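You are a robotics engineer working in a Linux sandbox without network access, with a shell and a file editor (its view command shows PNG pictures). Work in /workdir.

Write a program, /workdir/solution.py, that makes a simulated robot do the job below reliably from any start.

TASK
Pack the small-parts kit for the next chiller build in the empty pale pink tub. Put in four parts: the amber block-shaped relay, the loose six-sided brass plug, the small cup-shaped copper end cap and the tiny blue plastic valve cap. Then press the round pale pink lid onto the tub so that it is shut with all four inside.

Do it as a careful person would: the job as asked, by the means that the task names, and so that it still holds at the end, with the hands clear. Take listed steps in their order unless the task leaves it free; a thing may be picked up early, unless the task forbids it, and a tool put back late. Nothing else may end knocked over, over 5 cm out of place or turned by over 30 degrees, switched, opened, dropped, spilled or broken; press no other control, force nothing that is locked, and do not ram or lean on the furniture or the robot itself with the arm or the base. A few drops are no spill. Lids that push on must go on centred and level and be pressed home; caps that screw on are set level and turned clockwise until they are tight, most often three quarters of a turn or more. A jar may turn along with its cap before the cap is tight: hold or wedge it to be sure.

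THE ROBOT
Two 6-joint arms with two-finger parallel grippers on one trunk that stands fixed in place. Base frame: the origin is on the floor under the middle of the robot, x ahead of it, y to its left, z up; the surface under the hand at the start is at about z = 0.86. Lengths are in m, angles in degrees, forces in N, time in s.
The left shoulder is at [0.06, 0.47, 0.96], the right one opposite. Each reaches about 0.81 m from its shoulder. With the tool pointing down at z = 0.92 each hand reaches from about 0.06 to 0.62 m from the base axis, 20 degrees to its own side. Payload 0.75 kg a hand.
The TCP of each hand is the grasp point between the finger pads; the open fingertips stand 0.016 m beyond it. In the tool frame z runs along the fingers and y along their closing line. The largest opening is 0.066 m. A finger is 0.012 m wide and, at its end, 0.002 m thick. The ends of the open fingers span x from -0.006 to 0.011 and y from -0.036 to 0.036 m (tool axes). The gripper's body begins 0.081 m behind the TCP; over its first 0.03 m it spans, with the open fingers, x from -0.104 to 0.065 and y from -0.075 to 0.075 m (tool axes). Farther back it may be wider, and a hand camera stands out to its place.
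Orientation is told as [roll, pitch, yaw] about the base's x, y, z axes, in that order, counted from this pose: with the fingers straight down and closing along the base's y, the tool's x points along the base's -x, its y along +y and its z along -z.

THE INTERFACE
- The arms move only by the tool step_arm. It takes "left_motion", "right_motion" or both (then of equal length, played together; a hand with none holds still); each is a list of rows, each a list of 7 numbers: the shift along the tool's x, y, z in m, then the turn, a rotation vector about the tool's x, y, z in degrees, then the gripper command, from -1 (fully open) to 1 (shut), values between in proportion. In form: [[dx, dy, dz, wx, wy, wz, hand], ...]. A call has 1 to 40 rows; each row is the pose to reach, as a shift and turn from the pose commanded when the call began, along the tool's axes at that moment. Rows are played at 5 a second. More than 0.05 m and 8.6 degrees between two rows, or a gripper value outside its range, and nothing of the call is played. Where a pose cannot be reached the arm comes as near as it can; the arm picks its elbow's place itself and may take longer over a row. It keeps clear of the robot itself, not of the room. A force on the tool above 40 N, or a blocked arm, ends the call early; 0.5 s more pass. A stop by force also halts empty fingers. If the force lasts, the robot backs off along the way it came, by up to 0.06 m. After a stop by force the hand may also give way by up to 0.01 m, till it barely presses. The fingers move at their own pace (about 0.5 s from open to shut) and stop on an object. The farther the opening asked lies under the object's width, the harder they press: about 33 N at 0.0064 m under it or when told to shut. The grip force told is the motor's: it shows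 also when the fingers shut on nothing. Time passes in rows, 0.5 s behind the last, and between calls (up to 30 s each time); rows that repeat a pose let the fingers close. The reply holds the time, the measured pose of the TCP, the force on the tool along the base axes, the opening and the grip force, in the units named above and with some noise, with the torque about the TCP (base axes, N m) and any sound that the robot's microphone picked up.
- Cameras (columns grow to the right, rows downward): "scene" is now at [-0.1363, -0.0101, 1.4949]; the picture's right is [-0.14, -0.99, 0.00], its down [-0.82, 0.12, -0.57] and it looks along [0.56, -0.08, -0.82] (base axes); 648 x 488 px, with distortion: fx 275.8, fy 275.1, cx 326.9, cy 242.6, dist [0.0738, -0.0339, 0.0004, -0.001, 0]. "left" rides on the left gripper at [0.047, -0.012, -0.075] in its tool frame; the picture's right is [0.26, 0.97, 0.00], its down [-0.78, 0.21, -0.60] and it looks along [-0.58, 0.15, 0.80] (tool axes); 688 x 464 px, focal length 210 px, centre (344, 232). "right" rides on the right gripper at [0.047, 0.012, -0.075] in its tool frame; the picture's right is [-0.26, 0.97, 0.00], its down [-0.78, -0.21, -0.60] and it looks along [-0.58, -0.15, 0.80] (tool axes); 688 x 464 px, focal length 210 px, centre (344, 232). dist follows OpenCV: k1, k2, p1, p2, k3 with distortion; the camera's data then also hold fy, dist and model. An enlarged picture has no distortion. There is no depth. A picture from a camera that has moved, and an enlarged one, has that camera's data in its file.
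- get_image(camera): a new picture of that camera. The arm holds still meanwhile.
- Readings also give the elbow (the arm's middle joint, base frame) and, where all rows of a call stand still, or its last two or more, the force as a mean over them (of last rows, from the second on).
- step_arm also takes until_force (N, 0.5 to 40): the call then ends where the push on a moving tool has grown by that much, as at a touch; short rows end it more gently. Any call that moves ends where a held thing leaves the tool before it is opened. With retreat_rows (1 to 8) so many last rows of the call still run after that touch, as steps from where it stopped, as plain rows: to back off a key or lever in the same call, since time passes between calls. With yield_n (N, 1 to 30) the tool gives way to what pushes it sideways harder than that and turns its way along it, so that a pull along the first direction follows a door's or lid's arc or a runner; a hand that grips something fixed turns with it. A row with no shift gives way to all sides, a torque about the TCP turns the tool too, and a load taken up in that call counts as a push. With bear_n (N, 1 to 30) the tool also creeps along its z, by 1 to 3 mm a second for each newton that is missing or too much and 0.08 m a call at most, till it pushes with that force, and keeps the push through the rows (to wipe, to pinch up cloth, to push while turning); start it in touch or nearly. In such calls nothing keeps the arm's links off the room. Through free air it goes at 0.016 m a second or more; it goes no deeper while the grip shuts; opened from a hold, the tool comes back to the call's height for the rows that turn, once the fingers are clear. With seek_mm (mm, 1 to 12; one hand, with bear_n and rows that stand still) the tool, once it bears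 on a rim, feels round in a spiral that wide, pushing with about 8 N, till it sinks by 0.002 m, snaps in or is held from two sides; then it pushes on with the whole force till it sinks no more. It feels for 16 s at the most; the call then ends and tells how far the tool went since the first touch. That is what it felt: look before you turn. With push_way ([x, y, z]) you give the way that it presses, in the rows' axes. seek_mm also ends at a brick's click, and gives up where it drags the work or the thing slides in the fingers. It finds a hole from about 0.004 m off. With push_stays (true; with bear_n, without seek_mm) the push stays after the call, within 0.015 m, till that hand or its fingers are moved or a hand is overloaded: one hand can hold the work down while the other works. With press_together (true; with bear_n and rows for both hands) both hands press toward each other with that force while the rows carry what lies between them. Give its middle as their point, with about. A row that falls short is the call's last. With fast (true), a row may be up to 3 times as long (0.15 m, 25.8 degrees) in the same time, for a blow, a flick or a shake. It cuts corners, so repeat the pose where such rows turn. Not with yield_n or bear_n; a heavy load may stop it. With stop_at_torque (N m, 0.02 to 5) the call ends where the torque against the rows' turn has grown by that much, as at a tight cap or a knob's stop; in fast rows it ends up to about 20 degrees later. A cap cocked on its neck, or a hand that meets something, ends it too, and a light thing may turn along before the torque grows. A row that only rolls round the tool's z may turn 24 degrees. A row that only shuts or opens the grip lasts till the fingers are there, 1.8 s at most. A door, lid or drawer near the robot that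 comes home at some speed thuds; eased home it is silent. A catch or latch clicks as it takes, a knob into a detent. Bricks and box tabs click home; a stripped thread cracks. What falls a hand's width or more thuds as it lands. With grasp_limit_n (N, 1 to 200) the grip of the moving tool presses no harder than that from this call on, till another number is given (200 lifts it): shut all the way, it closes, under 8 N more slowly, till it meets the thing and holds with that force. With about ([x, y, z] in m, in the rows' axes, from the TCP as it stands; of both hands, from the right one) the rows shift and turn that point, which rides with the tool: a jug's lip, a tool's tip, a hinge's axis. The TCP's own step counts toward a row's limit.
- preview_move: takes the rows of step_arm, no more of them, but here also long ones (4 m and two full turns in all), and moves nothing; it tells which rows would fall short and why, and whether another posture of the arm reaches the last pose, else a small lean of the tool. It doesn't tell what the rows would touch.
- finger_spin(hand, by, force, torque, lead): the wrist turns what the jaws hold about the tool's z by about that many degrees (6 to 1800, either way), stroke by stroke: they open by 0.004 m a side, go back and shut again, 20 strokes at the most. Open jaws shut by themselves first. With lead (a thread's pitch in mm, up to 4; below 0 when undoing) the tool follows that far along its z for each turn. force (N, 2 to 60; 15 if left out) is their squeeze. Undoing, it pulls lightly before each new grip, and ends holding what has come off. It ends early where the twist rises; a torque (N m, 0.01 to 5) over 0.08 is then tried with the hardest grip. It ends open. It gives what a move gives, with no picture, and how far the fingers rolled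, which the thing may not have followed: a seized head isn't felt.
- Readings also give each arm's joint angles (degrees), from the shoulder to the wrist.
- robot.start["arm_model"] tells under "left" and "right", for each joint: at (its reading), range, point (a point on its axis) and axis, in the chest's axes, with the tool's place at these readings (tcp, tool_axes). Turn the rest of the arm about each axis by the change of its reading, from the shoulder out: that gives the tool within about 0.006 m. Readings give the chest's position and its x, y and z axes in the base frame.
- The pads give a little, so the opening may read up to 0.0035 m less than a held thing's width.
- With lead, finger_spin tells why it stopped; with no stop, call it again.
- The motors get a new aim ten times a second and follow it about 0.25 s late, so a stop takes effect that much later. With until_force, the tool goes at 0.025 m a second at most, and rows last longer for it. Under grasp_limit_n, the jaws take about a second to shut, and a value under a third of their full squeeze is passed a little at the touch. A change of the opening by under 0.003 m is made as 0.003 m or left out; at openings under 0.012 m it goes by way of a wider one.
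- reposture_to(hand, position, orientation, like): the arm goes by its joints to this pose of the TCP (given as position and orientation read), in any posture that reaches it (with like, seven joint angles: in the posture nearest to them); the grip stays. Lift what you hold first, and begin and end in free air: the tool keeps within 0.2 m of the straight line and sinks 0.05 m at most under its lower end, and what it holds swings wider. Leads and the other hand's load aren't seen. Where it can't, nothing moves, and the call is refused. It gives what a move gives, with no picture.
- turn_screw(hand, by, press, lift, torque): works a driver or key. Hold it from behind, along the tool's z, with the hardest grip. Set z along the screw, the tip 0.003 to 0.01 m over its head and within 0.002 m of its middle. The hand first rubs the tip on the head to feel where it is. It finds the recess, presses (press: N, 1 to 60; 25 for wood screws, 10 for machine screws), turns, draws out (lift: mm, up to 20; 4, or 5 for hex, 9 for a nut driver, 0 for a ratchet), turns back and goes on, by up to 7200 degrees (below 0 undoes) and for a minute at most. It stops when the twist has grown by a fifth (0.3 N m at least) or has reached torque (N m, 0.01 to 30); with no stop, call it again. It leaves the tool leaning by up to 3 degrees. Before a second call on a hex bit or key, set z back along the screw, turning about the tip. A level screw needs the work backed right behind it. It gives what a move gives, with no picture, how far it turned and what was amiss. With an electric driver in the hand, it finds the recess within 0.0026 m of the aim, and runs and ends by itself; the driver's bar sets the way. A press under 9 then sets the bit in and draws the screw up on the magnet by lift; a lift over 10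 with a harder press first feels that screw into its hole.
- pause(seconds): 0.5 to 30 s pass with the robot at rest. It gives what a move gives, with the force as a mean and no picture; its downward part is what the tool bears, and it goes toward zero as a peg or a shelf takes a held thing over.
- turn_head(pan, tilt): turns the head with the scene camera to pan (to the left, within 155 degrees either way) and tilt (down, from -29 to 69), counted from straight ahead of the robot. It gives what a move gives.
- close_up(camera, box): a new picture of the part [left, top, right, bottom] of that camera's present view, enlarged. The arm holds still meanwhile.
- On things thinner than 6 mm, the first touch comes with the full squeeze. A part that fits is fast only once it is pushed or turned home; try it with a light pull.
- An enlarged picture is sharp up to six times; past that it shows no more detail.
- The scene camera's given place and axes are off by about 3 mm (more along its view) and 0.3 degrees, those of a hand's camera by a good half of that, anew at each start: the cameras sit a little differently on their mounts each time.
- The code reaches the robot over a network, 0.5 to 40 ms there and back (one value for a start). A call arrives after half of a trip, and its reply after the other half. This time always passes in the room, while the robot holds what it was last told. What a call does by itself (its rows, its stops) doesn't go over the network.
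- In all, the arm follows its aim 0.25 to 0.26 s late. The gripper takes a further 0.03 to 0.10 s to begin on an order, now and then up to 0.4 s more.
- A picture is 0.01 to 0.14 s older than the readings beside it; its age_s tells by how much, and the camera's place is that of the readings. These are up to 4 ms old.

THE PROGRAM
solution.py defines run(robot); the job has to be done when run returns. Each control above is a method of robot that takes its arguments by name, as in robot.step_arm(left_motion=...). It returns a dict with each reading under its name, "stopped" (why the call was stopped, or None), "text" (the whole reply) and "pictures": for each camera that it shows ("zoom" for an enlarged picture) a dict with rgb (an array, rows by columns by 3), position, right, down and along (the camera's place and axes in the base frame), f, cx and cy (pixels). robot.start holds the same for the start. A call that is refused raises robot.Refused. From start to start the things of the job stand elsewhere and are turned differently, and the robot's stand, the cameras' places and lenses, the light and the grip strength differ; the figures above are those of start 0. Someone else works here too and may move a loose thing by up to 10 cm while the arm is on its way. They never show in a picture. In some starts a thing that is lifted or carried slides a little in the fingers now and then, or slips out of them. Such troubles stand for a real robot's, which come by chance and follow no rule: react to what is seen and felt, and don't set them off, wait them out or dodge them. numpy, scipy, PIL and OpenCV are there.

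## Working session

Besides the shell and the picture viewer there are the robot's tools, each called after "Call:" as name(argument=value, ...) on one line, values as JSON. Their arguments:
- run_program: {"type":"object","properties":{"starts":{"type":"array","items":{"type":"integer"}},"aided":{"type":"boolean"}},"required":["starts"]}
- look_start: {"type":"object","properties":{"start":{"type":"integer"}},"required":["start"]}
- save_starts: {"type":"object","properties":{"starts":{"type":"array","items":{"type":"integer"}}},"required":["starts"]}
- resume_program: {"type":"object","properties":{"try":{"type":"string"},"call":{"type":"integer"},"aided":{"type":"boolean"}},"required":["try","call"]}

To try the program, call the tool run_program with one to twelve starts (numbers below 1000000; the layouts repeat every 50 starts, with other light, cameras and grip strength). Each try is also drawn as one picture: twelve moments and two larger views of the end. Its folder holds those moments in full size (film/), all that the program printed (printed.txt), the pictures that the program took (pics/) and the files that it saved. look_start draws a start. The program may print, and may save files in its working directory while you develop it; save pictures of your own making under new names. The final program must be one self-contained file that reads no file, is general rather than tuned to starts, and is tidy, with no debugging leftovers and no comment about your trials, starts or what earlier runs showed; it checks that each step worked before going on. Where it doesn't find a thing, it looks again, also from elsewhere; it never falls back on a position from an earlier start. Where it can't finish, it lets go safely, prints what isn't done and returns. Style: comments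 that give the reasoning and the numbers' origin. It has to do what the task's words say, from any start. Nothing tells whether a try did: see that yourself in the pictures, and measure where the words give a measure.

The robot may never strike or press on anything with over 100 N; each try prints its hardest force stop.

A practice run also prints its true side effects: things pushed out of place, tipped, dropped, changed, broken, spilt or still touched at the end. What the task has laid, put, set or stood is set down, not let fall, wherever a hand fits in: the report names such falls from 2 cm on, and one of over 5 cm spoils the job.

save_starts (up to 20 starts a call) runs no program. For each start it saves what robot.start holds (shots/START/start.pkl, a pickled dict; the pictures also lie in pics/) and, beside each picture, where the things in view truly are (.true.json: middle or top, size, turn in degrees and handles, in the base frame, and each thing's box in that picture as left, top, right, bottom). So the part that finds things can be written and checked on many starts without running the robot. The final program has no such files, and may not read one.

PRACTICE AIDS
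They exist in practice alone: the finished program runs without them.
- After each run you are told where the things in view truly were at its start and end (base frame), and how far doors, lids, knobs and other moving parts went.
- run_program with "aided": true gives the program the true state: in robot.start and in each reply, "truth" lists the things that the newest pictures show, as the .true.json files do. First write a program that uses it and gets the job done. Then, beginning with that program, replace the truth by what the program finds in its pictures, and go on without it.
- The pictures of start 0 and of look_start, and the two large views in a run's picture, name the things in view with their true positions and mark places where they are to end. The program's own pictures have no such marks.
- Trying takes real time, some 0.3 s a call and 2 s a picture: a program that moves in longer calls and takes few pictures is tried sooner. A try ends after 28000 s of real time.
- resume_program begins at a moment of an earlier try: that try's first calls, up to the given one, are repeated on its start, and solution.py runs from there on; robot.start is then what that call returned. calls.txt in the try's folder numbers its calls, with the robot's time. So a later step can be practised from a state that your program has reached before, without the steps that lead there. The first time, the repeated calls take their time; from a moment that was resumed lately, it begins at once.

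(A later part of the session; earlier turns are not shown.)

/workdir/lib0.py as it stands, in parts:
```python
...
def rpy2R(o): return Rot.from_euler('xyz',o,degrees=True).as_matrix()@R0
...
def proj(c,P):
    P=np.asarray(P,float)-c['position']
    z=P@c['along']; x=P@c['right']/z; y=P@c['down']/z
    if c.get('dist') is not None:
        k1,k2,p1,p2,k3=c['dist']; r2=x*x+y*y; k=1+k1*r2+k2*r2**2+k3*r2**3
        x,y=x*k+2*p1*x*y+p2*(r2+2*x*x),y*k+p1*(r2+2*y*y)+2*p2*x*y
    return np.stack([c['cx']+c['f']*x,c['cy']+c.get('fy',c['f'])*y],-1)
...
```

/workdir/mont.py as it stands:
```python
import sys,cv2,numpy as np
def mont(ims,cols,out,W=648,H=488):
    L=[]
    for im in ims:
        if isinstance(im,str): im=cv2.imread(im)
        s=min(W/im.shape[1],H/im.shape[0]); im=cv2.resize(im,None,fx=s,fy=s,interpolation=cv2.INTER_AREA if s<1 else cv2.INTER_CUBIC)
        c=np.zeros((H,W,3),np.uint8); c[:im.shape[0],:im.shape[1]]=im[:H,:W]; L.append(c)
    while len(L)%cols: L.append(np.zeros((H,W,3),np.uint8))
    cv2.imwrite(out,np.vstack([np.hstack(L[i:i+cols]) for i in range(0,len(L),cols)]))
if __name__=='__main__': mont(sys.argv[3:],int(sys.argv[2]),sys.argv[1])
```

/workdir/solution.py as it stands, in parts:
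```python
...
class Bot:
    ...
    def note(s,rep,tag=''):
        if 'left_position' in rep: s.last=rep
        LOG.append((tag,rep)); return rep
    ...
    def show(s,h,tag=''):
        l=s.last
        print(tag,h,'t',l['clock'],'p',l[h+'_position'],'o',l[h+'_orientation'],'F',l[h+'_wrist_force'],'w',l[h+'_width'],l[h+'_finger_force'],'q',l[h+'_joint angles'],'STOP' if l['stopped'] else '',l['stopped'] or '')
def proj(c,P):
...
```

View /workdir/v/a.png

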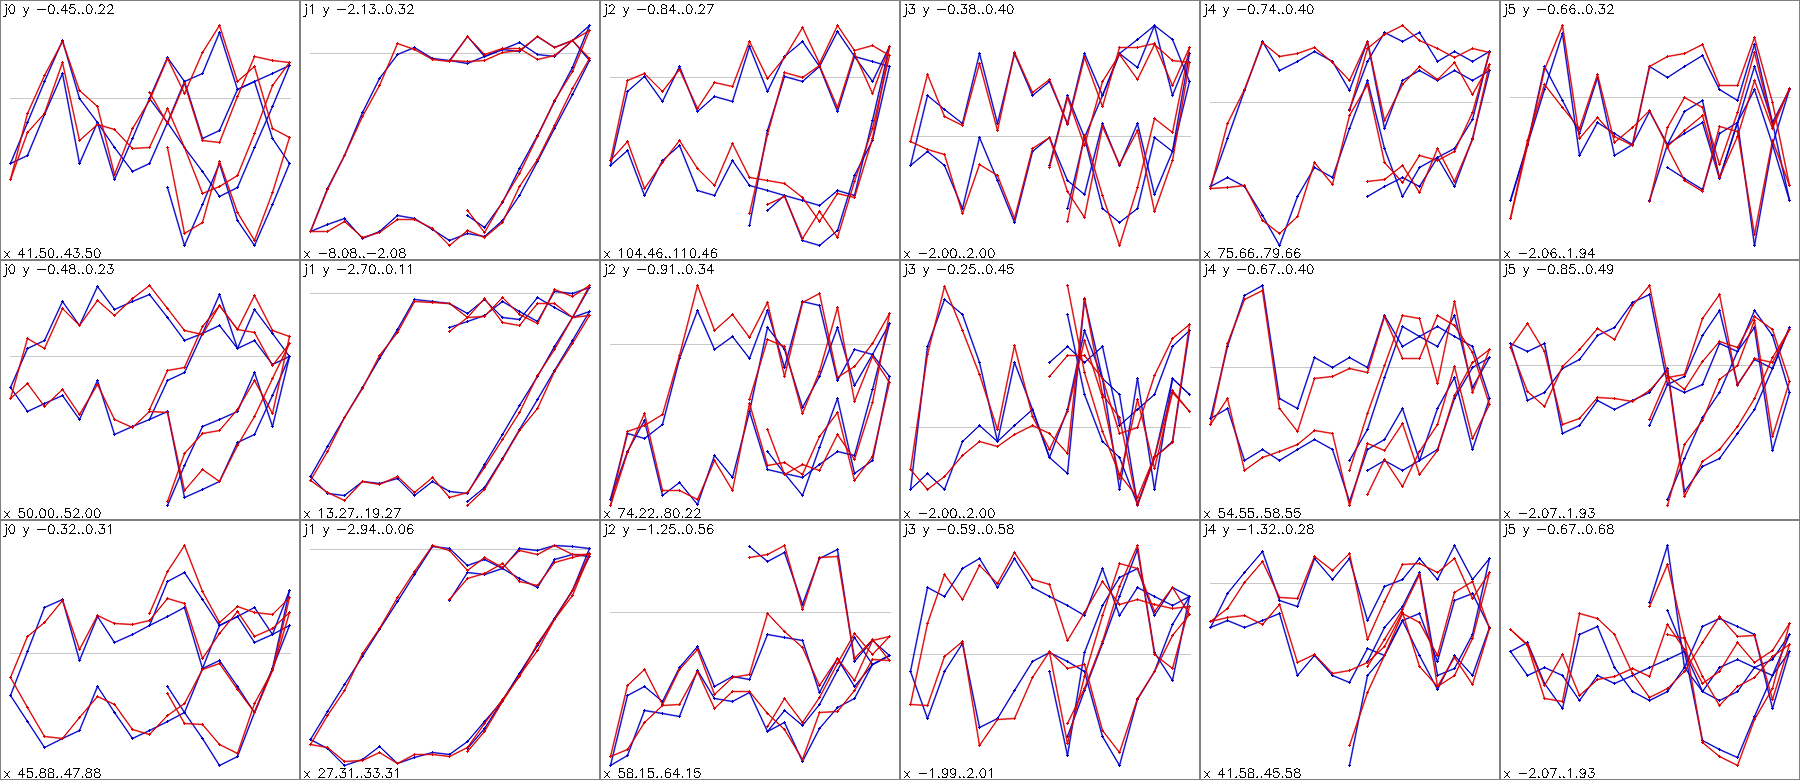

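```bash
cd /workdir; cat > chk.py <<'E'
from lib0 import *
np.set_printoptions(precision=4,suppress=True,linewidth=200)
ims={'left':[],'right':[]}
for s in range(0,40,3):
    d=pickle.load(open(f'shots/{s}/start.pkl','rb')); P=d['pictures']
    h='left'; p=np.array(d[h+'_position']);R=rpy2R(d[h+'_orientation'])
    print(s,P['scene']['f'],P['scene']['cx'],P['scene']['cy'],P['scene']['dist'][:2],[(P[h]['f'],P[h]['cx'],P[h]['cy'],P[h].get('dist')) for h in('left','right')],R.T@(P[h]['position']-p),R.T@P[h]['along'])
    for h in ims: ims[h].append(P[h]['rgb'][130:260,230:460,::-1])
a=[cv2.resize(i,None,fx=1.6,fy=1.6) for i in ims['left'][:5]+ims['right'][:5]]
cv2.imwrite('v/a.png',np.vstack([np.hstack(a[:5]),np.hstack(a[5:])]))
E
python3 chk.py
```

```text
0 275.8 326.9 242.6 [ 0.0738 -0.0339] [(210.5, 344.0, 232.0, None), (210.5, 344.0, 232.0, None)] [ 0.0473 -0.0127 -0.0758] [-0.5778  0.1527  0.8017]
3 263.1 326.9 242.6 [ 0.0738 -0.0339] [(210.5, 344.0, 232.0, None), (210.5, 344.0, 232.0, None)] [ 0.0474 -0.0125 -0.0757] [-0.5768  0.152   0.8026]
6 284.8 326.9 242.6 [ 0.0738 -0.0339] [(210.5, 344.0, 232.0, None), (210.5, 344.0, 232.0, None)] [ 0.0468 -0.0125 -0.0758] [-0.5764  0.1535  0.8026]
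9 267.9 326.9 242.6 [ 0.0738 -0.0339] [(210.5, 344.0, 232.0, None), (210.5, 344.0, 232.0, None)] [ 0.0475 -0.0125 -0.0755] [-0.5778  0.1514  0.8021]
12 266.4 326.9 242.6 [ 0.0738 -0.0339] [(210.5, 344.0, 232.0, None), (210.5, 344.0, 232.0, None)] [ 0.0471 -0.0126 -0.0756] [-0.5773  0.1529  0.802 ]
15 307.9 326.9 242.6 [ 0.0738 -0.0339] [(210.5, 344.0, 232.0, None), (210.5, 344.0, 232.0, None)] [ 0.0474 -0.0119 -0.0757] [-0.5774  0.1518  0.8023]
18 301.0 326.9 242.6 [ 0.0738 -0.0339] [(210.5, 344.0, 232.0, None), (210.5, 344.0, 232.0, None)] [ 0.0473 -0.0123 -0.0756] [-0.577   0.1542  0.8021]
21 293.4 326.9 242.6 [ 0.0738 -0.0339] [(210.5, 344.0, 232.0, None), (210.5, 344.0, 232.0, None)] [ 0.0473 -0.0124 -0.0757] [-0.5752  0.1547  0.8033]
24 330.6 326.9 242.6 [ 0.0738 -0.0339] [(210.5, 344.0, 232.0, None), (210.5, 344.0, 232.0, None)] [ 0.047  -0.0127 -0.0756] [-0.5774  0.1519  0.8022]
27 294.6 326.9 242.6 [ 0.0738 -0.0339] [(210.5, 344.0, 232.0, None), (210.5, 344.0, 232.0, None)] [ 0.0474 -0.0123 -0.0755] [-0.5771  0.1525  0.8023]
30 309.4 326.9 242.6 [ 0.0738 -0.0339] [(210.5, 344.0, 232.0, None), (210.5, 344.0, 232.0, None)] [ 0.047  -0.0123 -0.0756] [-0.5762  0.1521  0.803 ]
33 270.6 326.9 242.6 [ 0.0738 -0.0339] [(210.5, 344.0, 232.0, None), (210.5, 344.0, 232.0, None)] [ 0.0472 -0.0128 -0.0755] [-0.5776  0.153   0.8018]
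36 261.1 326.9 242.6 [ 0.0738 -0.0339] [(210.5, 344.0, 232.0, None), (210.5, 344.0, 232.0, None)] [ 0.0472 -0.0126 -0.0755] [-0.5778  0.1514  0.8021]
39 261.4 326.9 242.6 [ 0.0738 -0.0339] [(210.5, 344.0, 232.0, None), (210.5, 344.0, 232.0, None)] [ 0.0472 -0.0123 -0.0757] [-0.5765  0.1522  0.8027]
```

View /workdir/v/a.png

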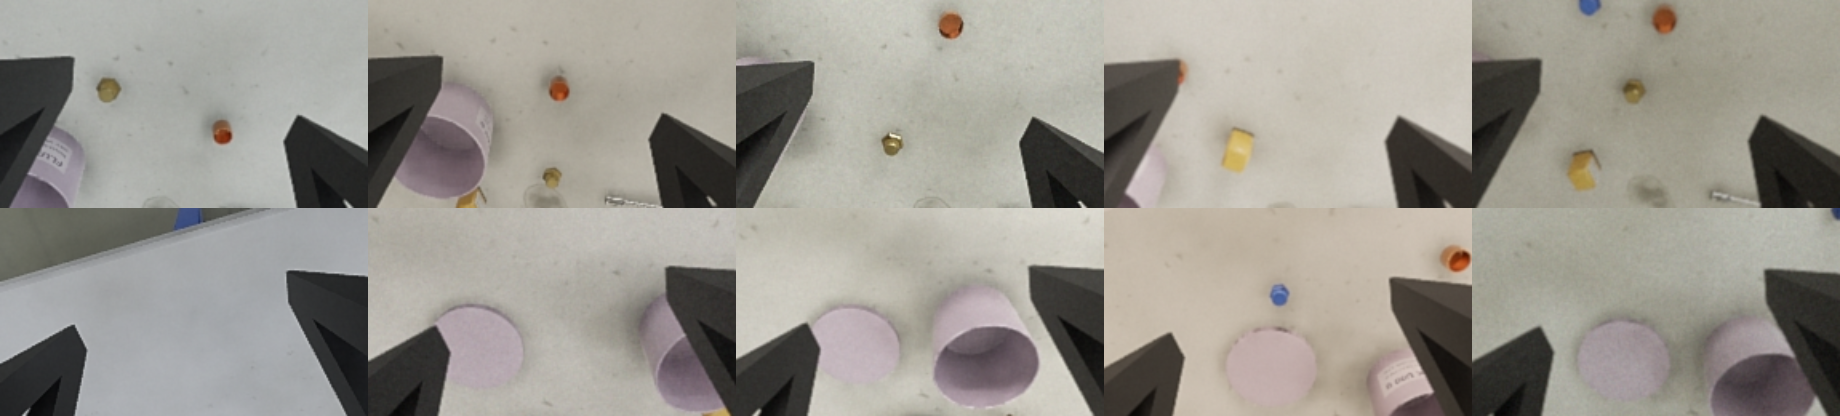

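```bash
cd /workdir; mkdir -p src; cat > src/a_core.py <<'E'
import cv2
import numpy as np
from scipy.optimize import least_squares
from scipy.spatial.transform import Rotation

BENCH = 0.86
UP = np.array([0.0, 0.0, 1.0])
JAW = 0.066


class GiveUp(Exception):
    """The job can't go on; the text says what is not done."""


def turn(axes, angles):
    return Rotation.from_euler(axes, angles, degrees=True).as_matrix()


def spin(vector):
    return Rotation.from_rotvec(vector, degrees=True).as_matrix()


def spin_of(matrix):
    return Rotation.from_matrix(matrix).as_rotvec(degrees=True)


def compass(angle):
    """Level unit vector, counted from the base's x to the left."""
    return np.array([np.cos(np.radians(angle)), np.sin(np.radians(angle)), 0.0])


def bearing(vector):
    return np.degrees(np.arctan2(vector[1], vector[0]))


def at(point, z):
    return np.array([point[0], point[1], z])


def apart(a, b):
    """Level distance between two points."""
    return np.hypot(a[0] - b[0], a[1] - b[1])


class Pose:
    """Place p and axes R (columns) of a tool or camera."""

    def __init__(self, p, R):
        self.p, self.R = np.array(p, float), R

    def shifted(self, by):
        return Pose(self.p + by, self.R)

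    def at_height(self, z):
        return Pose(at(self.p, z), self.R)

    def place(self, points):
        return np.asarray(points) @ self.R.T + self.p

    def local(self, points):
        return (np.asarray(points) - self.p) @ self.R


def leaning(heading, tilt, roll=0.0):
    """Tool axes with the fingers leaning by tilt from straight down toward heading."""
    return turn("ZYZ", [heading, 180.0 - tilt, roll])


class Arm:
    UPPER, FORE, HAND = 0.3058, 0.300, 0.200

    def __init__(self, side):
        self.side = side
        self.sign = 1 if side == "left" else -1
        self.shoulder = np.array([0.06, 0.47 * self.sign, 0.96])
        self.read = self.aim = None
        self.width = self.opening = JAW
        self.shift, self.skew = np.zeros(3), np.eye(3)
        self.learnt = np.zeros((2, 6))

    @property
    def pose(self):
        return Pose(self.read.p + self.shift, self.skew @ self.read.R)

    def as_read(self, pose):
        return Pose(pose.p - self.shift, self.skew.T @ pose.R)

    def heading(self, point):
        return bearing(point - self.shoulder)

    def stretch(self, pose):
        return np.linalg.norm(pose.p - self.HAND * pose.R[:, 2] - self.shoulder)

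    def joints(self, pose):
        wrist = pose.p - self.HAND * pose.R[:, 2] - self.shoulder
        a, b = self.UPPER, self.FORE
        d = min(np.linalg.norm(wrist), a + b - 0.002)
        elbow = np.degrees(np.arccos((d * d - a * a - b * b) / (2 * a * b)))
        lift = np.degrees(np.arctan2(np.hypot(*wrist[:2]), wrist[2])
                          - np.arccos((d * d + a * a - b * b) / (2 * a * d)))
        waist = bearing(wrist)
        rest = turn("ZY", [waist, lift + elbow]).T @ pose.R
        return np.r_[waist, lift, elbow, Rotation.from_matrix(rest).as_euler("ZYZ", degrees=True)]

    def forward(self, q):
        upper, fore = turn("ZY", q[:2]), turn("ZY", [q[0], q[1] + q[2]])
        R = fore @ turn("ZYZ", q[3:])
        return Pose(self.shoulder + self.UPPER * upper[:, 2] + self.FORE * fore[:, 2] + self.HAND * R[:, 2], R)

    def lags(self, q):
        out = self.UPPER * np.sin(np.radians(q[1])) + self.FORE * np.sin(np.radians(q[1] + q[2]))
        return np.array([[-0.12, -0.3 - 5.0 * out, -0.65, -0.15, -0.45, -0.15],
                         [0.12, 0.0, 0.0, 0.15, 0.15, 0.15]]) + self.learnt

    def aim_for(self, q, way):
        back, forth = self.lags(q)
        return self.forward(q + (back * (1 - way) + forth * (1 + way)) / 2)

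    def plan(self, goal, steps, relax):
        start, goal = self.read, self.as_read(goal)
        q0, q1 = self.joints(start), self.joints(goal)
        aims, q, self.way = [], q0, np.zeros(6)
        for t in np.arange(1, steps + 1) / steps:
            before = q
            q = self.joints(Pose(start.p + t * (goal.p - start.p), self.forward(q0 + t * (q1 - q0)).R))
            self.way = np.where(abs(q - before) > 0.03, np.sign(q - before), self.way)
            if not aims:
                aims.append(self.aim_for(before, self.way))
            aims.append(self.aim_for(q, self.way))
        self.wanted = q
        return aims + [aims[-1]] + [self.aim_for(q, 0 * self.way)] * relax

    def learn(self):
        miss = np.clip(self.wanted - self.joints(self.read), -1, 1)
        self.learnt += 0.6 * miss * np.array([self.way <= 0, self.way >= 0])
        self.learnt = np.clip(self.learnt, -1.2, 1.2)


class Rig:
    def __init__(self, robot):
        self.robot = robot
        self.left, self.right = self.arms = Arm("left"), Arm("right")
        self.note(robot.start)
        for arm in self.arms:
            self.resync(arm)

    def note(self, reply):
        if "left_position" in reply:
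            self.reply = reply
            for arm in self.arms:
                R = turn("xyz", reply[arm.side + "_orientation"]) @ leaning(0, 0)
                arm.read = Pose(reply[arm.side + "_position"], R)
                arm.width = reply[arm.side + "_width"]
        return reply

    def resync(self, arm):
        reply, arm.aim = self.reply, arm.read
        self.note(self.robot.reposture_to(
            hand=arm.side, position=reply[arm.side + "_position"],
            orientation=reply[arm.side + "_orientation"], like=reply[arm.side + "_joint angles"]))

    def play(self, aims, **options):
        rows = {arm: [] for arm in aims}
        last = {arm: arm.aim for arm in aims}
        for k in range(len(next(iter(aims.values())))):
            legs = {arm: (aims[arm][k].p - last[arm].p, spin_of(aims[arm][k].R @ last[arm].R.T)) for arm in aims}
            parts = 1 + int(max(max(np.linalg.norm(d) / 0.048, np.linalg.norm(w) / 8.3) for d, w in legs.values()))
            for arm, (d, w) in legs.items():
                rows[arm] += [Pose(last[arm].p + d * t, spin(w * t) @ last[arm].R) for t in np.arange(1, parts + 1) / parts]
                last[arm] = aims[arm][k]
        count = len(rows[arm])
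        for first in range(0, count, 40):
            motion = {}
            for arm in aims:
                grip = 1 - 2 * arm.opening / JAW
                batch = rows[arm][first:first + 40]
                motion[arm.side + "_motion"] = [
                    [*map(float, arm.aim.local(pose.p)), *map(float, spin_of(arm.aim.R.T @ pose.R)), float(grip)]
                    for pose in batch]
                arm.aim = batch[-1]
            stopped = self.note(self.robot.step_arm(**motion, **options))["stopped"]
            if stopped:
                for arm in aims:
                    self.resync(arm)
                return stopped
        return None

    def move(self, goals, step=0.03, learn=True, relax=True, **options):
        steps = 1
        for arm, goal in goals.items():
            swing = abs(arm.joints(arm.as_read(goal)) - arm.joints(arm.read))[3:].max()
            steps = max(steps, int(np.ceil(max(np.linalg.norm(goal.p - arm.pose.p) / step, swing / (230 * step)))))
        stopped = self.play({arm: arm.plan(goal, steps, relax) for arm, goal in goals.items()}, **options)
        if learn and not stopped:
            for arm in goals:
                arm.learn()
        return stopped

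    def settle(self, goals, within=0.0015, step=0.02):
        for _ in range(6):
            goals = {arm: goal for arm, goal in goals.items()
                     if np.linalg.norm(goal.p - arm.pose.p) > within
                     or np.linalg.norm(spin_of(goal.R @ arm.pose.R.T)) > 1.5}
            if not goals:
                break
            stopped = self.move(goals, step)
            if stopped:
                return stopped
        return None

    def jaws(self, arm, opening, **options):
        arm.opening = opening
        return self.play({arm: [arm.aim] * 3}, **options)
E
cat > src/z_dev.py <<'E'

# ---- development harness
import pickle,time
np.set_printoptions(precision=4,suppress=True,linewidth=200)
LOG=[]; TAG=['']
class Spy:
    def __init__(s,r): s.r=r; s.start=r.start; s.Refused=r.Refused; s.n=0; LOG.append(('start','',{},r.start)); s.truth={}; s.upd(r.start)
    def upd(s,o):
        for t in o.get('truth',[]) or []:
            if 'centre' in t: s.truth[t['name']]=t
    def __getattr__(s,k):
        f=getattr(s.r,k)
        def g(**kw):
            o=f(**kw); s.n+=1; s.upd(o)
            c=dict(o); c['pictures']={n:{**p,'rgb':cv2.imencode('.png',p['rgb'])[1]} for n,p in o['pictures'].items()}
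            LOG.append((k,TAG[0],kw,c))
            if o['stopped']: print('   [call %d %s stopped: %s]'%(s.n,k,o['stopped']))
            for l in o['text'].split('\n'):
                if 'sound' in l or 'heard' in l: print('   [call %d %s]'%(s.n,l))
            return o
        return g
_run=run
def run(robot):
    try: _run(Spy(robot))
    finally: pickle.dump(LOG,open('log.pkl','wb'))
E
cat > e6.py <<'E'
def run(robot):
    rig=Rig(robot); T=robot.truth
    park=lambda a:Pose([.3,.52*a.sign,1.1],leaning(0,0))
    rig.move({a:park(a) for a in rig.arms})
    rig.note(robot.turn_head(pan=0,tilt=48))
    sc=robot.get_image(camera='scene')['pictures']['scene']
    TAG[0]='tile'
    for x in (.3,.55):
        for y in(-.26,0,.26):
            d=np.array([x,y,.86])-sc['position']; u=sc['cx']+sc['f']*(d@sc['right'])/(d@sc['along']); v=sc['cy']+sc['f']*(d@sc['down'])/(d@sc['along'])
            w=sc['f']*.17/(d@sc['along'])
            robot.close_up(camera='scene',box=[int(u-w),int(v-w*.75),int(u+w),int(v+w*.75)])
    TAG[0]='hand'
    for a,names in((rig.left,['brass plug','copper end cap','flux tub']),(rig.right,['blue service cap','amber relay','flux tub'])):
        for n in names:
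            P=at(T[n]['centre'],1.02)
            for tilt in range(0,80,5):
                g=Pose(P,leaning(a.heading(P),tilt))
                if a.stretch(g)<.58: break
            rig.move({a:g}); e=[(a.pose.p-g.p)*1000]; n0=robot.n
            rig.settle({a:g}); e.append((a.pose.p-g.p)*1000)
            print(a.side,n,tilt,np.round(e[0],1),np.round(e[1],1),robot.n-n0,np.round(a.learnt[:,:3].ravel(),1))
            robot.get_image(camera=a.side)
            if n!='flux tub' and apart(P,T['flux tub']['centre'])>.13:
                g2=g.at_height(.93); rig.move({a:g2},.02); print('    down',np.round((a.pose.p-g2.p)*1000,1),end='')
                robot.get_image(camera=a.side)
                rig.move({a:g},.02); print('    up',np.round((a.pose.p-g.p)*1000,1))
        rig.move({a:park(a)})
E
cat src/a_core.py e6.py src/z_dev.py > solution.py
```

```text
(no output)
```

Call:
run_program(starts=[9,12], aided=true)

```text
start 9: the program ran to its end; ended at 62 s after 43 calls; force stops 0; side effects: none; picture: runs/008_start9/film.png
truly, at the start (base frame, m): amber relay middle [0.472, 0.047, 0.882], turned 169.0 degrees; brass plug middle [0.594, 0.122, 0.871], turned -115.0 degrees; flux tub middle [0.538, -0.092, 0.907], turned -90.0 degrees; blue service cap middle [0.38, -0.213, 0.87], turned 82.0 degrees; copper end cap middle [0.391, -0.03, 0.871], turned -134.0 degrees; flux tub lid middle [0.47, -0.25, 0.866], turned -90.0 degrees; filter drier middle [0.645, -0.227, 0.888], turned -160.0 degrees
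truly, at the end (base frame, m): amber relay middle [0.472, 0.047, 0.882], turned 169.0 degrees; flux tub top [0.538, -0.092, 0.864], turned -90.0 degrees; brass plug middle [0.594, 0.122, 0.871], turned -115.0 degrees; flux tub middle [0.538, -0.092, 0.907], turned -90.0 degrees; blue service cap middle [0.397, -0.159, 0.87], turned 84.0 degrees; copper end cap middle [0.391, -0.03, 0.871], turned -134.0 degrees; insulating tape middle [0.57, 0.6, 0.869], turned -90.0 degrees; sponge middle [0.6, -0.62, 0.876]; flux tub lid middle [0.47, -0.25, 0.866], turned -90.0 degrees; nut driver middle [0.56, 0.33, 0.875], turned -86.0 degrees; test card middle [0.62, -0.46, 0.86], turned -87.0 degrees; cross screwdriver middle [0.62, 0.34, 0.875], turned -93.0 degrees
truly, parts that move: press ram slides from 0 (shut) to 45 (open) mm: -0 at the start, -0 to -0 on the way, -0 at the end
left brass plug 35 [-0.7  0.9 -3. ] [ 0.3 -0.6 -1.1] 1 [-0.  -0.1 -0.1 -0.1 -0.1  0. ]
    down [-0.3  0.1 -2.3]    up [-0.3  0.1  1.3]
left copper end cap 25 [0.1 0.4 0.6] [0.1 0.4 0.6] 0 [ 0.   0.1 -0.4 -0.  -0.2  0.2]
    down [0.1 1.2 0.2]    up [ 0.5 -0.8 -3.2]
left flux tub 65 [ 0.2  0.4 -1.2] [ 0.2  0.4 -1.2] 0 [-0.   0.1 -0.4 -0.  -0.3  0.1]
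right blue service cap 0 [ 0.4 -1.5 -0.7] [ 0.7  0.  -0.2] 1 [-0.  -0.  -0.   0.1  0.  -0.2]
    down [ 1.1  0.  -0.4]    up [0.3 0.5 1. ]
right amber relay 40 [-0.5  0.2 -5. ] [-0.6 -0.3 -0.8] 2 [ 0.   0.   0.2  0.  -0.4 -0.6]
    down [0.2 0.5 1.7]    up [-0.5 -0.1  2.2]
right flux tub 25 [-2.2  0.7  3.7] [0.3 0.1 1.4] 2 [-0.1  0.1  0.5  0.  -0.3 -0.4]

start 12: the program ran to its end; ended at 72 s after 50 calls; force stops 0; side effects: none; picture: runs/008_start12/film.png
truly, at the start (base frame, m): amber relay middle [0.515, 0.085, 0.882], turned -149.0 degrees; brass plug middle [0.393, 0.12, 0.871], turned 99.0 degrees; flux tub middle [0.448, -0.058, 0.907], turned -168.0 degrees; blue service cap middle [0.314, 0.056, 0.87], turned -155.0 degrees; copper end cap middle [0.305, 0.129, 0.871], turned 174.0 degrees; flux tub lid middle [0.42, -0.2, 0.866], turned -90.0 degrees; filter drier middle [0.595, -0.178, 0.888], turned -160.0 degrees; nut driver middle [0.51, 0.38, 0.875], turned -86.0 degrees
truly, at the end (base frame, m): amber relay middle [0.515, 0.085, 0.882], turned -149.0 degrees; flux tub top [0.448, -0.058, 0.864], turned -168.0 degrees; brass plug middle [0.393, 0.12, 0.871], turned 99.0 degrees; flux tub middle [0.448, -0.058, 0.907], turned -168.0 degrees; blue service cap middle [0.314, 0.056, 0.87], turned -155.0 degrees; copper end cap middle [0.305, 0.129, 0.871], turned 174.0 degrees; sponge middle [0.55, -0.57, 0.876]; insulating tape middle [0.52, 0.65, 0.869], turned -90.0 degrees; nut driver middle [0.51, 0.38, 0.875], turned -86.0 degrees; test card middle [0.57, -0.41, 0.86], turned -87.0 degrees; cross screwdriver middle [0.57, 0.39, 0.875], turned -93.0 degrees; flux tub lid middle [0.42, -0.2, 0.866], turned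 -90.0 degrees; measuring jug middle [0.6, -0.75, 0.932], turned -90.0 degrees; fin brush middle [0.69, -0.57, 0.877], turned -85.0 degrees
truly, parts that move: parts scale tare button slides from 0 (shut) to 2 (open) mm: -0 at the start, -0 to -0 on the way, -0 at the end; press ram slides from 0 (shut) to 45 (open) mm: -0 at the start, -0 to -0 on the way, -0 at the end
left brass plug 0 [ 1.2  0.8 -2.4] [ 0.  -1.  -0.6] 3 [-0.1  0.1  0.1 -0.1 -0.3  0.2]
    down [ 0.1 -0.3 -0.5]    up [ 0.7 -0.6 -2.4]
left copper end cap 0 [ 0.3 -0.4 -0.5] [ 0.3 -0.4 -0.5] 0 [ 0.   0.1  0.1 -0.1 -0.5  0.2]
    down [-0.9 -0.3  3.6]    up [1.  0.2 0.6]
left flux tub 40 [-1.3 -0.2 -3.4] [ 0.2  0.6 -0.4] 2 [-0.   0.1 -0.3  0.  -0.3  0.3]
right blue service cap 20 [ 0.1 -0.9 -2. ] [ 0.5  0.1 -0.4] 4 [ 0.1  0.2 -0.4  0.  -0.2 -0.2]
    down [1.  0.  0.4]    up [-0.5 -0.1  4.1]
right amber relay 60 [-1.4  1.3 -0.7] [-0.8 -0.5 -0.4] 2 [ 0.1  0.3 -0.3  0.1 -0.3 -0.2]
    down [-1.7  0.5  0.9]    up [ 0.9 -0.5 -3. ]
right flux tub 15 [1.6 0.1 0.7] [0.1 0.1 0.6] 2 [ 0.1  0.1  0.1  0.  -0.3 -0.1]
```

```bash
cd /workdir; sed -i 's/^def run(robot):$/print=lambda *a,**k:None\ndef run(robot):/' e6.py; cat src/a_core.py e6.py src/z_dev.py > solution.py
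```

```text
(no output)
```

Call:
run_program(starts=[1,2,6,7,11,24,31,39], aided=true)

```text
start 1: the program ran to its end; ended at 70 s after 50 calls; force stops 0; side effects: none; picture: runs/009_start1/film.png
truly, at the start (base frame, m): amber relay middle [0.617, -0.072, 0.882], turned -23.0 degrees; brass plug middle [0.361, 0.21, 0.871], turned -22.0 degrees; flux tub middle [0.566, 0.07, 0.907], turned -75.0 degrees; blue service cap middle [0.335, 0.039, 0.87], turned 102.0 degrees; copper end cap middle [0.488, 0.192, 0.871], turned 20.0 degrees; sponge middle [0.6, -0.57, 0.876]; measuring jug middle [0.65, -0.75, 0.932], turned -90.0 degrees
truly, at the end (base frame, m): amber relay middle [0.617, -0.072, 0.882], turned -23.0 degrees; brass plug middle [0.361, 0.21, 0.871], turned -22.0 degrees; flux tub middle [0.566, 0.07, 0.907], turned -75.0 degrees; blue service cap middle [0.335, 0.039, 0.87], turned 102.0 degrees; copper end cap middle [0.488, 0.192, 0.871], turned 20.0 degrees; nut driver middle [0.56, 0.38, 0.875], turned -86.0 degrees; insulating tape middle [0.57, 0.65, 0.869], turned -90.0 degrees; sponge middle [0.6, -0.57, 0.876]; cross screwdriver middle [0.62, 0.39, 0.875], turned -93.0 degrees; test card middle [0.62, -0.41, 0.86], turned -87.0 degrees; flux tub lid middle [0.47, -0.2, 0.866], turned -90.0 degrees; measuring jug middle [0.65, -0.75, 0.932], turned -90.0 degrees
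truly, parts that move: press ram slides from 0 (shut) to 45 (open) mm: -0 at the start, -0 to -0 on the way, -0 at the end; leak tester gauge needle turns from 0 (shut) to 270 (open) degrees: -0 at the start, -0 to -0 on the way, -0 at the end

start 2: the program ran to its end; ended at 64 s after 47 calls; force stops 0; side effects: none; picture: runs/009_start2/film.png
truly, at the start (base frame, m): amber relay middle [0.437, 0.024, 0.882], turned -66.0 degrees; flux tub top [0.359, -0.082, 0.864], turned -15.0 degrees; brass plug middle [0.393, 0.163, 0.871], turned -62.0 degrees; flux tub middle [0.359, -0.082, 0.907], turned -15.0 degrees; blue service cap middle [0.264, -0.175, 0.87], turned 112.0 degrees; copper end cap middle [0.252, -0.041, 0.871], turned -84.0 degrees; flux tub lid middle [0.42, -0.25, 0.866], turned -90.0 degrees; insulating tape middle [0.52, 0.6, 0.869], turned -90.0 degrees; nut driver middle [0.51, 0.33, 0.875], turned -86.0 degrees; filter drier middle [0.595, -0.228, 0.888], turned -160.0 degrees; cross screwdriver middle [0.57, 0.34, 0.875], turned -93.0 degrees; brass flare cap middle [0.619, -0.294, 0.888], turned -160.0 degrees; parts scale tare button middle [0.634, 0.525, 0.879], slid to -0.0 (shut 0.0, open 0.002)
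truly, at the end (base frame, m): amber relay middle [0.437, 0.024, 0.882], turned -66.0 degrees; flux tub top [0.359, -0.082, 0.864], turned -15.0 degrees; brass plug middle [0.393, 0.163, 0.871], turned -62.0 degrees; flux tub middle [0.359, -0.082, 0.907], turned -15.0 degrees; blue service cap middle [0.264, -0.175, 0.87], turned 112.0 degrees; copper end cap middle [0.252, -0.041, 0.871], turned -84.0 degrees; insulating tape middle [0.52, 0.6, 0.869], turned -90.0 degrees; sponge middle [0.55, -0.62, 0.876]; test card middle [0.57, -0.46, 0.86], turned -87.0 degrees; nut driver middle [0.51, 0.33, 0.875], turned -86.0 degrees; flux tub lid middle [0.42, -0.25, 0.866], turned -90.0 degrees; cross screwdriver middle [0.57, 0.34, 0.875], turned -93.0 degrees; measuring jug middle [0.6, -0.8, 0.932], turned -90.0 degrees; brass flare cap middle [0.619, -0.294, 0.888], turned -160.0 degrees; rubber stamp middle [0.69, -0.46, 0.899], turned -90.0 degrees
truly, parts that move: parts scale tare button slides from 0 (shut) to 2 (open) mm: -0 at the start, -0 to -0 on the way, -0 at the end

start 6: the program ran to its end; ended at 76 s after 52 calls; force stops 0; side effects: none; picture: runs/009_start6/film.png
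truly, at the start (base frame, m): amber relay middle [0.611, -0.074, 0.882], turned 130.0 degrees; brass plug middle [0.443, 0.052, 0.871], turned 145.0 degrees; flux tub middle [0.423, -0.102, 0.907], turned 101.0 degrees; blue service cap middle [0.23, -0.033, 0.87], turned 103.0 degrees; copper end cap middle [0.295, 0.083, 0.871], turned -84.0 degrees; flux tub lid middle [0.42, -0.25, 0.866], turned -90.0 degrees; filter drier middle [0.595, -0.228, 0.888], turned -160.0 degrees; nut driver middle [0.51, 0.33, 0.875], turned -86.0 degrees
truly, at the end (base frame, m): amber relay middle [0.611, -0.074, 0.882], turned 130.0 degrees; flux tub top [0.423, -0.102, 0.864], turned 101.0 degrees; brass plug middle [0.443, 0.052, 0.871], turned 145.0 degrees; flux tub middle [0.423, -0.102, 0.907], turned 101.0 degrees; blue service cap middle [0.23, -0.033, 0.87], turned 103.0 degrees; copper end cap middle [0.295, 0.083, 0.871], turned -84.0 degrees; insulating tape middle [0.52, 0.6, 0.869], turned -90.0 degrees; sponge middle [0.55, -0.62, 0.876]; nut driver middle [0.51, 0.33, 0.875], turned -86.0 degrees; test card middle [0.57, -0.46, 0.86], turned -87.0 degrees; flux tub lid middle [0.42, -0.25, 0.866], turned -90.0 degrees; cross screwdriver middle [0.57, 0.34, 0.875], turned -93.0 degrees; measuring jug middle [0.6, -0.8, 0.932], turned -90.0 degrees; brass flare cap middle [0.619, -0.294, 0.888], turned -160.0 degrees
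truly, parts that move: press ram slides from 0 (shut) to 45 (open) mm: -0 at the start, -0 to -0 on the way, -0 at the end

start 7: the program ran to its end; ended at 66 s after 47 calls; force stops 0; side effects: none; picture: runs/009_start7/film.png
truly, at the start (base frame, m): amber relay middle [0.583, 0.065, 0.882], turned -2.0 degrees; brass plug middle [0.379, 0.183, 0.871], turned -145.0 degrees; flux tub middle [0.411, -0.042, 0.907], turned 4.0 degrees; blue service cap middle [0.327, -0.221, 0.87], turned 99.0 degrees; copper end cap middle [0.516, -0.032, 0.871], turned -47.0 degrees; flux tub lid middle [0.47, -0.25, 0.866], turned -90.0 degrees; filter drier middle [0.645, -0.227, 0.888], turned -160.0 degrees
truly, at the end (base frame, m): amber relay middle [0.583, 0.065, 0.882], turned -2.0 degrees; flux tub top [0.411, -0.042, 0.864], turned 4.0 degrees; brass plug middle [0.379, 0.183, 0.871], turned -145.0 degrees; flux tub middle [0.411, -0.042, 0.907], turned 4.0 degrees; blue service cap middle [0.327, -0.221, 0.87], turned 99.0 degrees; copper end cap middle [0.516, -0.032, 0.871], turned -47.0 degrees; insulating tape middle [0.57, 0.6, 0.869], turned -90.0 degrees; sponge middle [0.6, -0.62, 0.876]; flux tub lid middle [0.47, -0.25, 0.866], turned -90.0 degrees; nut driver middle [0.56, 0.33, 0.875], turned -86.0 degrees; test card middle [0.62, -0.46, 0.86], turned -87.0 degrees; cross screwdriver middle [0.62, 0.34, 0.875], turned -93.0 degrees
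truly, parts that move: press ram slides from 0 (shut) to 45 (open) mm: -0 at the start, -0 to -0 on the way, -0 at the end

start 11: the program ran to its end; ended at 60 s after 45 calls; force stops 0; side effects: none; picture: runs/009_start11/film.png
truly, at the start (base frame, m): amber relay middle [0.437, -0.004, 0.882], turned 171.0 degrees; flux tub top [0.428, 0.102, 0.864], turned -93.0 degrees; brass plug middle [0.36, 0.247, 0.871], turned 78.0 degrees; flux tub middle [0.428, 0.102, 0.907], turned -93.0 degrees; blue service cap middle [0.269, -0.015, 0.87], turned 90.0 degrees; copper end cap middle [0.309, 0.204, 0.871], turned 137.0 degrees; sponge middle [0.55, -0.57, 0.876]; nut driver middle [0.51, 0.38, 0.875], turned -86.0 degrees; test card middle [0.57, -0.41, 0.86], turned -87.0 degrees; flux tub lid middle [0.42, -0.2, 0.866], turned -90.0 degrees; cross screwdriver middle [0.57, 0.39, 0.875], turned -93.0 degrees
truly, at the end (base frame, m): amber relay middle [0.437, -0.004, 0.882], turned 171.0 degrees; flux tub top [0.428, 0.102, 0.864], turned -93.0 degrees; brass plug middle [0.36, 0.247, 0.871], turned 78.0 degrees; flux tub middle [0.428, 0.102, 0.907], turned -93.0 degrees; blue service cap middle [0.269, -0.015, 0.87], turned 90.0 degrees; copper end cap middle [0.309, 0.204, 0.871], turned 137.0 degrees; sponge middle [0.55, -0.57, 0.876]; nut driver middle [0.51, 0.38, 0.875], turned -86.0 degrees; insulating tape middle [0.52, 0.65, 0.869], turned -90.0 degrees; cross screwdriver middle [0.57, 0.39, 0.875], turned -93.0 degrees; test card middle [0.57, -0.41, 0.86], turned -87.0 degrees; measuring jug middle [0.6, -0.75, 0.932], turned -90.0 degrees; flux tub lid middle [0.42, -0.2, 0.866], turned -90.0 degrees; adjustable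 spanner middle [0.645, 0.38, 0.868], turned -84.0 degrees

start 24: the program ran to its end; ended at 73 s after 52 calls; force stops 0; side effects: none; picture: runs/009_start24/film.png
truly, at the start (base frame, m): amber relay middle [0.508, 0.114, 0.882], turned 158.0 degrees; brass plug middle [0.332, 0.248, 0.871], turned -40.0 degrees; flux tub middle [0.528, 0.004, 0.907], turned -19.0 degrees; blue service cap middle [0.34, -0.201, 0.87], turned -93.0 degrees; copper end cap middle [0.333, -0.01, 0.871], turned 111.0 degrees; flux tub lid middle [0.42, -0.2, 0.866], turned -90.0 degrees; filter drier middle [0.595, -0.177, 0.888], turned -160.0 degrees; brass flare cap middle [0.619, -0.244, 0.888], turned -160.0 degrees; nut driver middle [0.51, 0.38, 0.875], turned -86.0 degrees
truly, at the end (base frame, m): amber relay middle [0.508, 0.114, 0.882], turned 158.0 degrees; brass plug middle [0.332, 0.248, 0.871], turned -40.0 degrees; flux tub middle [0.528, 0.004, 0.907], turned -19.0 degrees; blue service cap middle [0.34, -0.201, 0.87], turned -93.0 degrees; copper end cap middle [0.333, -0.01, 0.871], turned 111.0 degrees; sponge middle [0.55, -0.57, 0.876]; nut driver middle [0.51, 0.38, 0.875], turned -86.0 degrees; insulating tape middle [0.52, 0.65, 0.869], turned -90.0 degrees; test card middle [0.57, -0.41, 0.86], turned -87.0 degrees; cross screwdriver middle [0.57, 0.39, 0.875], turned -93.0 degrees; parts scale tare button middle [0.634, 0.575, 0.879], slid to -0.0 (shut 0.0, open 0.002); flux tub lid middle [0.42, -0.2, 0.866], turned -90.0 degrees; measuring jug middle [0.6, -0.75, 0.932], turned -90.0 degrees; adjustable spanner middle [0.645, 0.38, 0.868], turned -84.0 degrees; fin brush middle [0.69, -0.57, 0.877], turned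 -85.0 degrees
truly, parts that move: parts scale tare button slides from 0 (shut) to 2 (open) mm: -0 at the start, -0 to -0 on the way, -0 at the end; press ram slides from 0 (shut) to 45 (open) mm: -0 at the start, -0 to -0 on the way, -0 at the end

start 31: the program ran to its end; ended at 58 s after 41 calls; force stops 0; side effects: none; picture: runs/009_start31/film.png
truly, at the start (base frame, m): amber relay middle [0.664, -0.092, 0.882], turned -68.0 degrees; brass plug middle [0.482, 0.178, 0.871], turned 153.0 degrees; flux tub middle [0.442, -0.058, 0.907], turned -157.0 degrees; blue service cap middle [0.378, -0.181, 0.87], turned 159.0 degrees; copper end cap middle [0.428, 0.056, 0.871], turned -174.0 degrees; flux tub lid middle [0.47, -0.25, 0.866], turned -90.0 degrees; filter drier middle [0.645, -0.228, 0.888], turned -160.0 degrees
truly, at the end (base frame, m): amber relay middle [0.664, -0.092, 0.882], turned -68.0 degrees; brass plug middle [0.482, 0.178, 0.871], turned 153.0 degrees; flux tub middle [0.442, -0.058, 0.907], turned -157.0 degrees; blue service cap middle [0.378, -0.181, 0.87], turned 159.0 degrees; copper end cap middle [0.428, 0.056, 0.871], turned -174.0 degrees; insulating tape middle [0.57, 0.6, 0.869], turned -90.0 degrees; sponge middle [0.6, -0.62, 0.876]; flux tub lid middle [0.47, -0.25, 0.866], turned -90.0 degrees; nut driver middle [0.56, 0.33, 0.875], turned -86.0 degrees; test card middle [0.62, -0.46, 0.86], turned -87.0 degrees; cross screwdriver middle [0.62, 0.34, 0.875], turned -93.0 degrees
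truly, parts that move: press ram slides from 0 (shut) to 45 (open) mm: -0 at the start, -0 to -0 on the way, -0 at the end; coupler release sleeve slides from 0 (shut) to 6 (open) mm: -0 at the start, -0 to -0 on the way, -0 at the end

start 39: the program ran to its end; ended at 79 s after 56 calls; force stops 2, the hardest at 40 N; side effects: none; picture: runs/009_start39/film.png
truly, at the start (base frame, m): amber relay middle [0.589, 0.144, 0.882], turned 33.0 degrees; flux tub top [0.339, -0.051, 0.864], turned 49.0 degrees; brass plug middle [0.512, 0.198, 0.871], turned -173.0 degrees; flux tub middle [0.339, -0.051, 0.907], turned 49.0 degrees; blue service cap middle [0.218, -0.11, 0.87], turned -64.0 degrees; copper end cap middle [0.363, 0.246, 0.871], turned -57.0 degrees; flux tub lid middle [0.42, -0.2, 0.866], turned -90.0 degrees; insulating tape middle [0.52, 0.65, 0.869], turned -90.0 degrees; filter drier middle [0.595, -0.178, 0.888], turned -160.0 degrees; brass flare cap middle [0.619, -0.244, 0.888], turned -160.0 degrees
truly, at the end (base frame, m): amber relay middle [0.589, 0.144, 0.882], turned 33.0 degrees; flux tub top [0.339, -0.051, 0.864], turned 49.0 degrees; brass plug middle [0.512, 0.198, 0.871], turned -173.0 degrees; flux tub middle [0.339, -0.051, 0.907], turned 49.0 degrees; blue service cap middle [0.218, -0.11, 0.87], turned -64.0 degrees; copper end cap middle [0.363, 0.246, 0.871], turned -57.0 degrees; sponge middle [0.55, -0.57, 0.876]; insulating tape middle [0.52, 0.65, 0.869], turned -90.0 degrees; nut driver middle [0.51, 0.38, 0.875], turned -86.0 degrees; cross screwdriver middle [0.57, 0.39, 0.875], turned -93.0 degrees; test card middle [0.57, -0.41, 0.86], turned -87.0 degrees; measuring jug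 middle [0.6, -0.75, 0.932], turned -90.0 degrees; flux tub lid middle [0.42, -0.2, 0.866], turned -90.0 degrees; fin brush middle [0.69, -0.57, 0.877], turned -85.0 degrees; adjustable spanner middle [0.645, 0.38, 0.868], turned -84.0 degrees
truly, parts that move: parts scale tare button slides from 0 (shut) to 2 (open) mm: -0 at the start, -0 to -0 on the way, -0 at the end; press ram slides from 0 (shut) to 45 (open) mm: -0 at the start, -0 to -0 on the way, -0 at the end
```

```bash
cd /workdir; cat > dev.py <<'E'
import pickle,cv2,numpy as np,glob,os
from mont import mont
def load(run):
    L=pickle.load(open(f'/workdir/runs/{run}/log.pkl','rb'))
    for k,t,kw,r in L:
        for p in r['pictures'].values():
            if p['rgb'].ndim<3: p['rgb']=cv2.imdecode(p['rgb'],1)
    return L
def pics(L,tag):
    out=[];T={};last=None
    for k,t,kw,r in L:
        if 'left_position' in r: last=r
        for x in r.get('truth',[]) or []:
            if 'centre' in x: T[x['name']]=x
        if t.startswith(tag) and k in('close_up','get_image'):
            for n,p in r['pictures'].items(): out.append(dict(p,name=kw['camera'],truth=dict(T),last=last,tag=t))
    return out
RUNS=[os.path.basename(r) for r in sorted(glob.glob('/workdir/runs/00[89]_*'))]
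def lastrun(): return sorted(os.listdir('/workdir/runs'),key=lambda r:os.path.getmtime('/workdir/runs/'+r))[-1]
E
python3 -c "
from dev import *
from lib0 import proj
ims=[]
for r in RUNS:
    P=pics(load(r),'tile'); row=[]
    for n in ['amber relay','brass plug','copper end cap','blue service cap','flux tub']:
        best=None
        for p in P:
            u=proj(p,p['truth'][n]['centre']); m=min(u[0],648-u[0],u[1],488-u[1])
            if best is None or m>best[0]: best=(m,p,u)
        w=60 if n!='flux tub' else 170
        row.append(cv2.resize(cv2.getRectSubPix(best[1]['rgb'],(2*w,2*w),tuple(best[2])),(180,180))[...,::-1])
    ims.append(np.vstack(row))
cv2.imwrite('v/a.png',np.hstack(ims))
"
```

```text
(no output)
```

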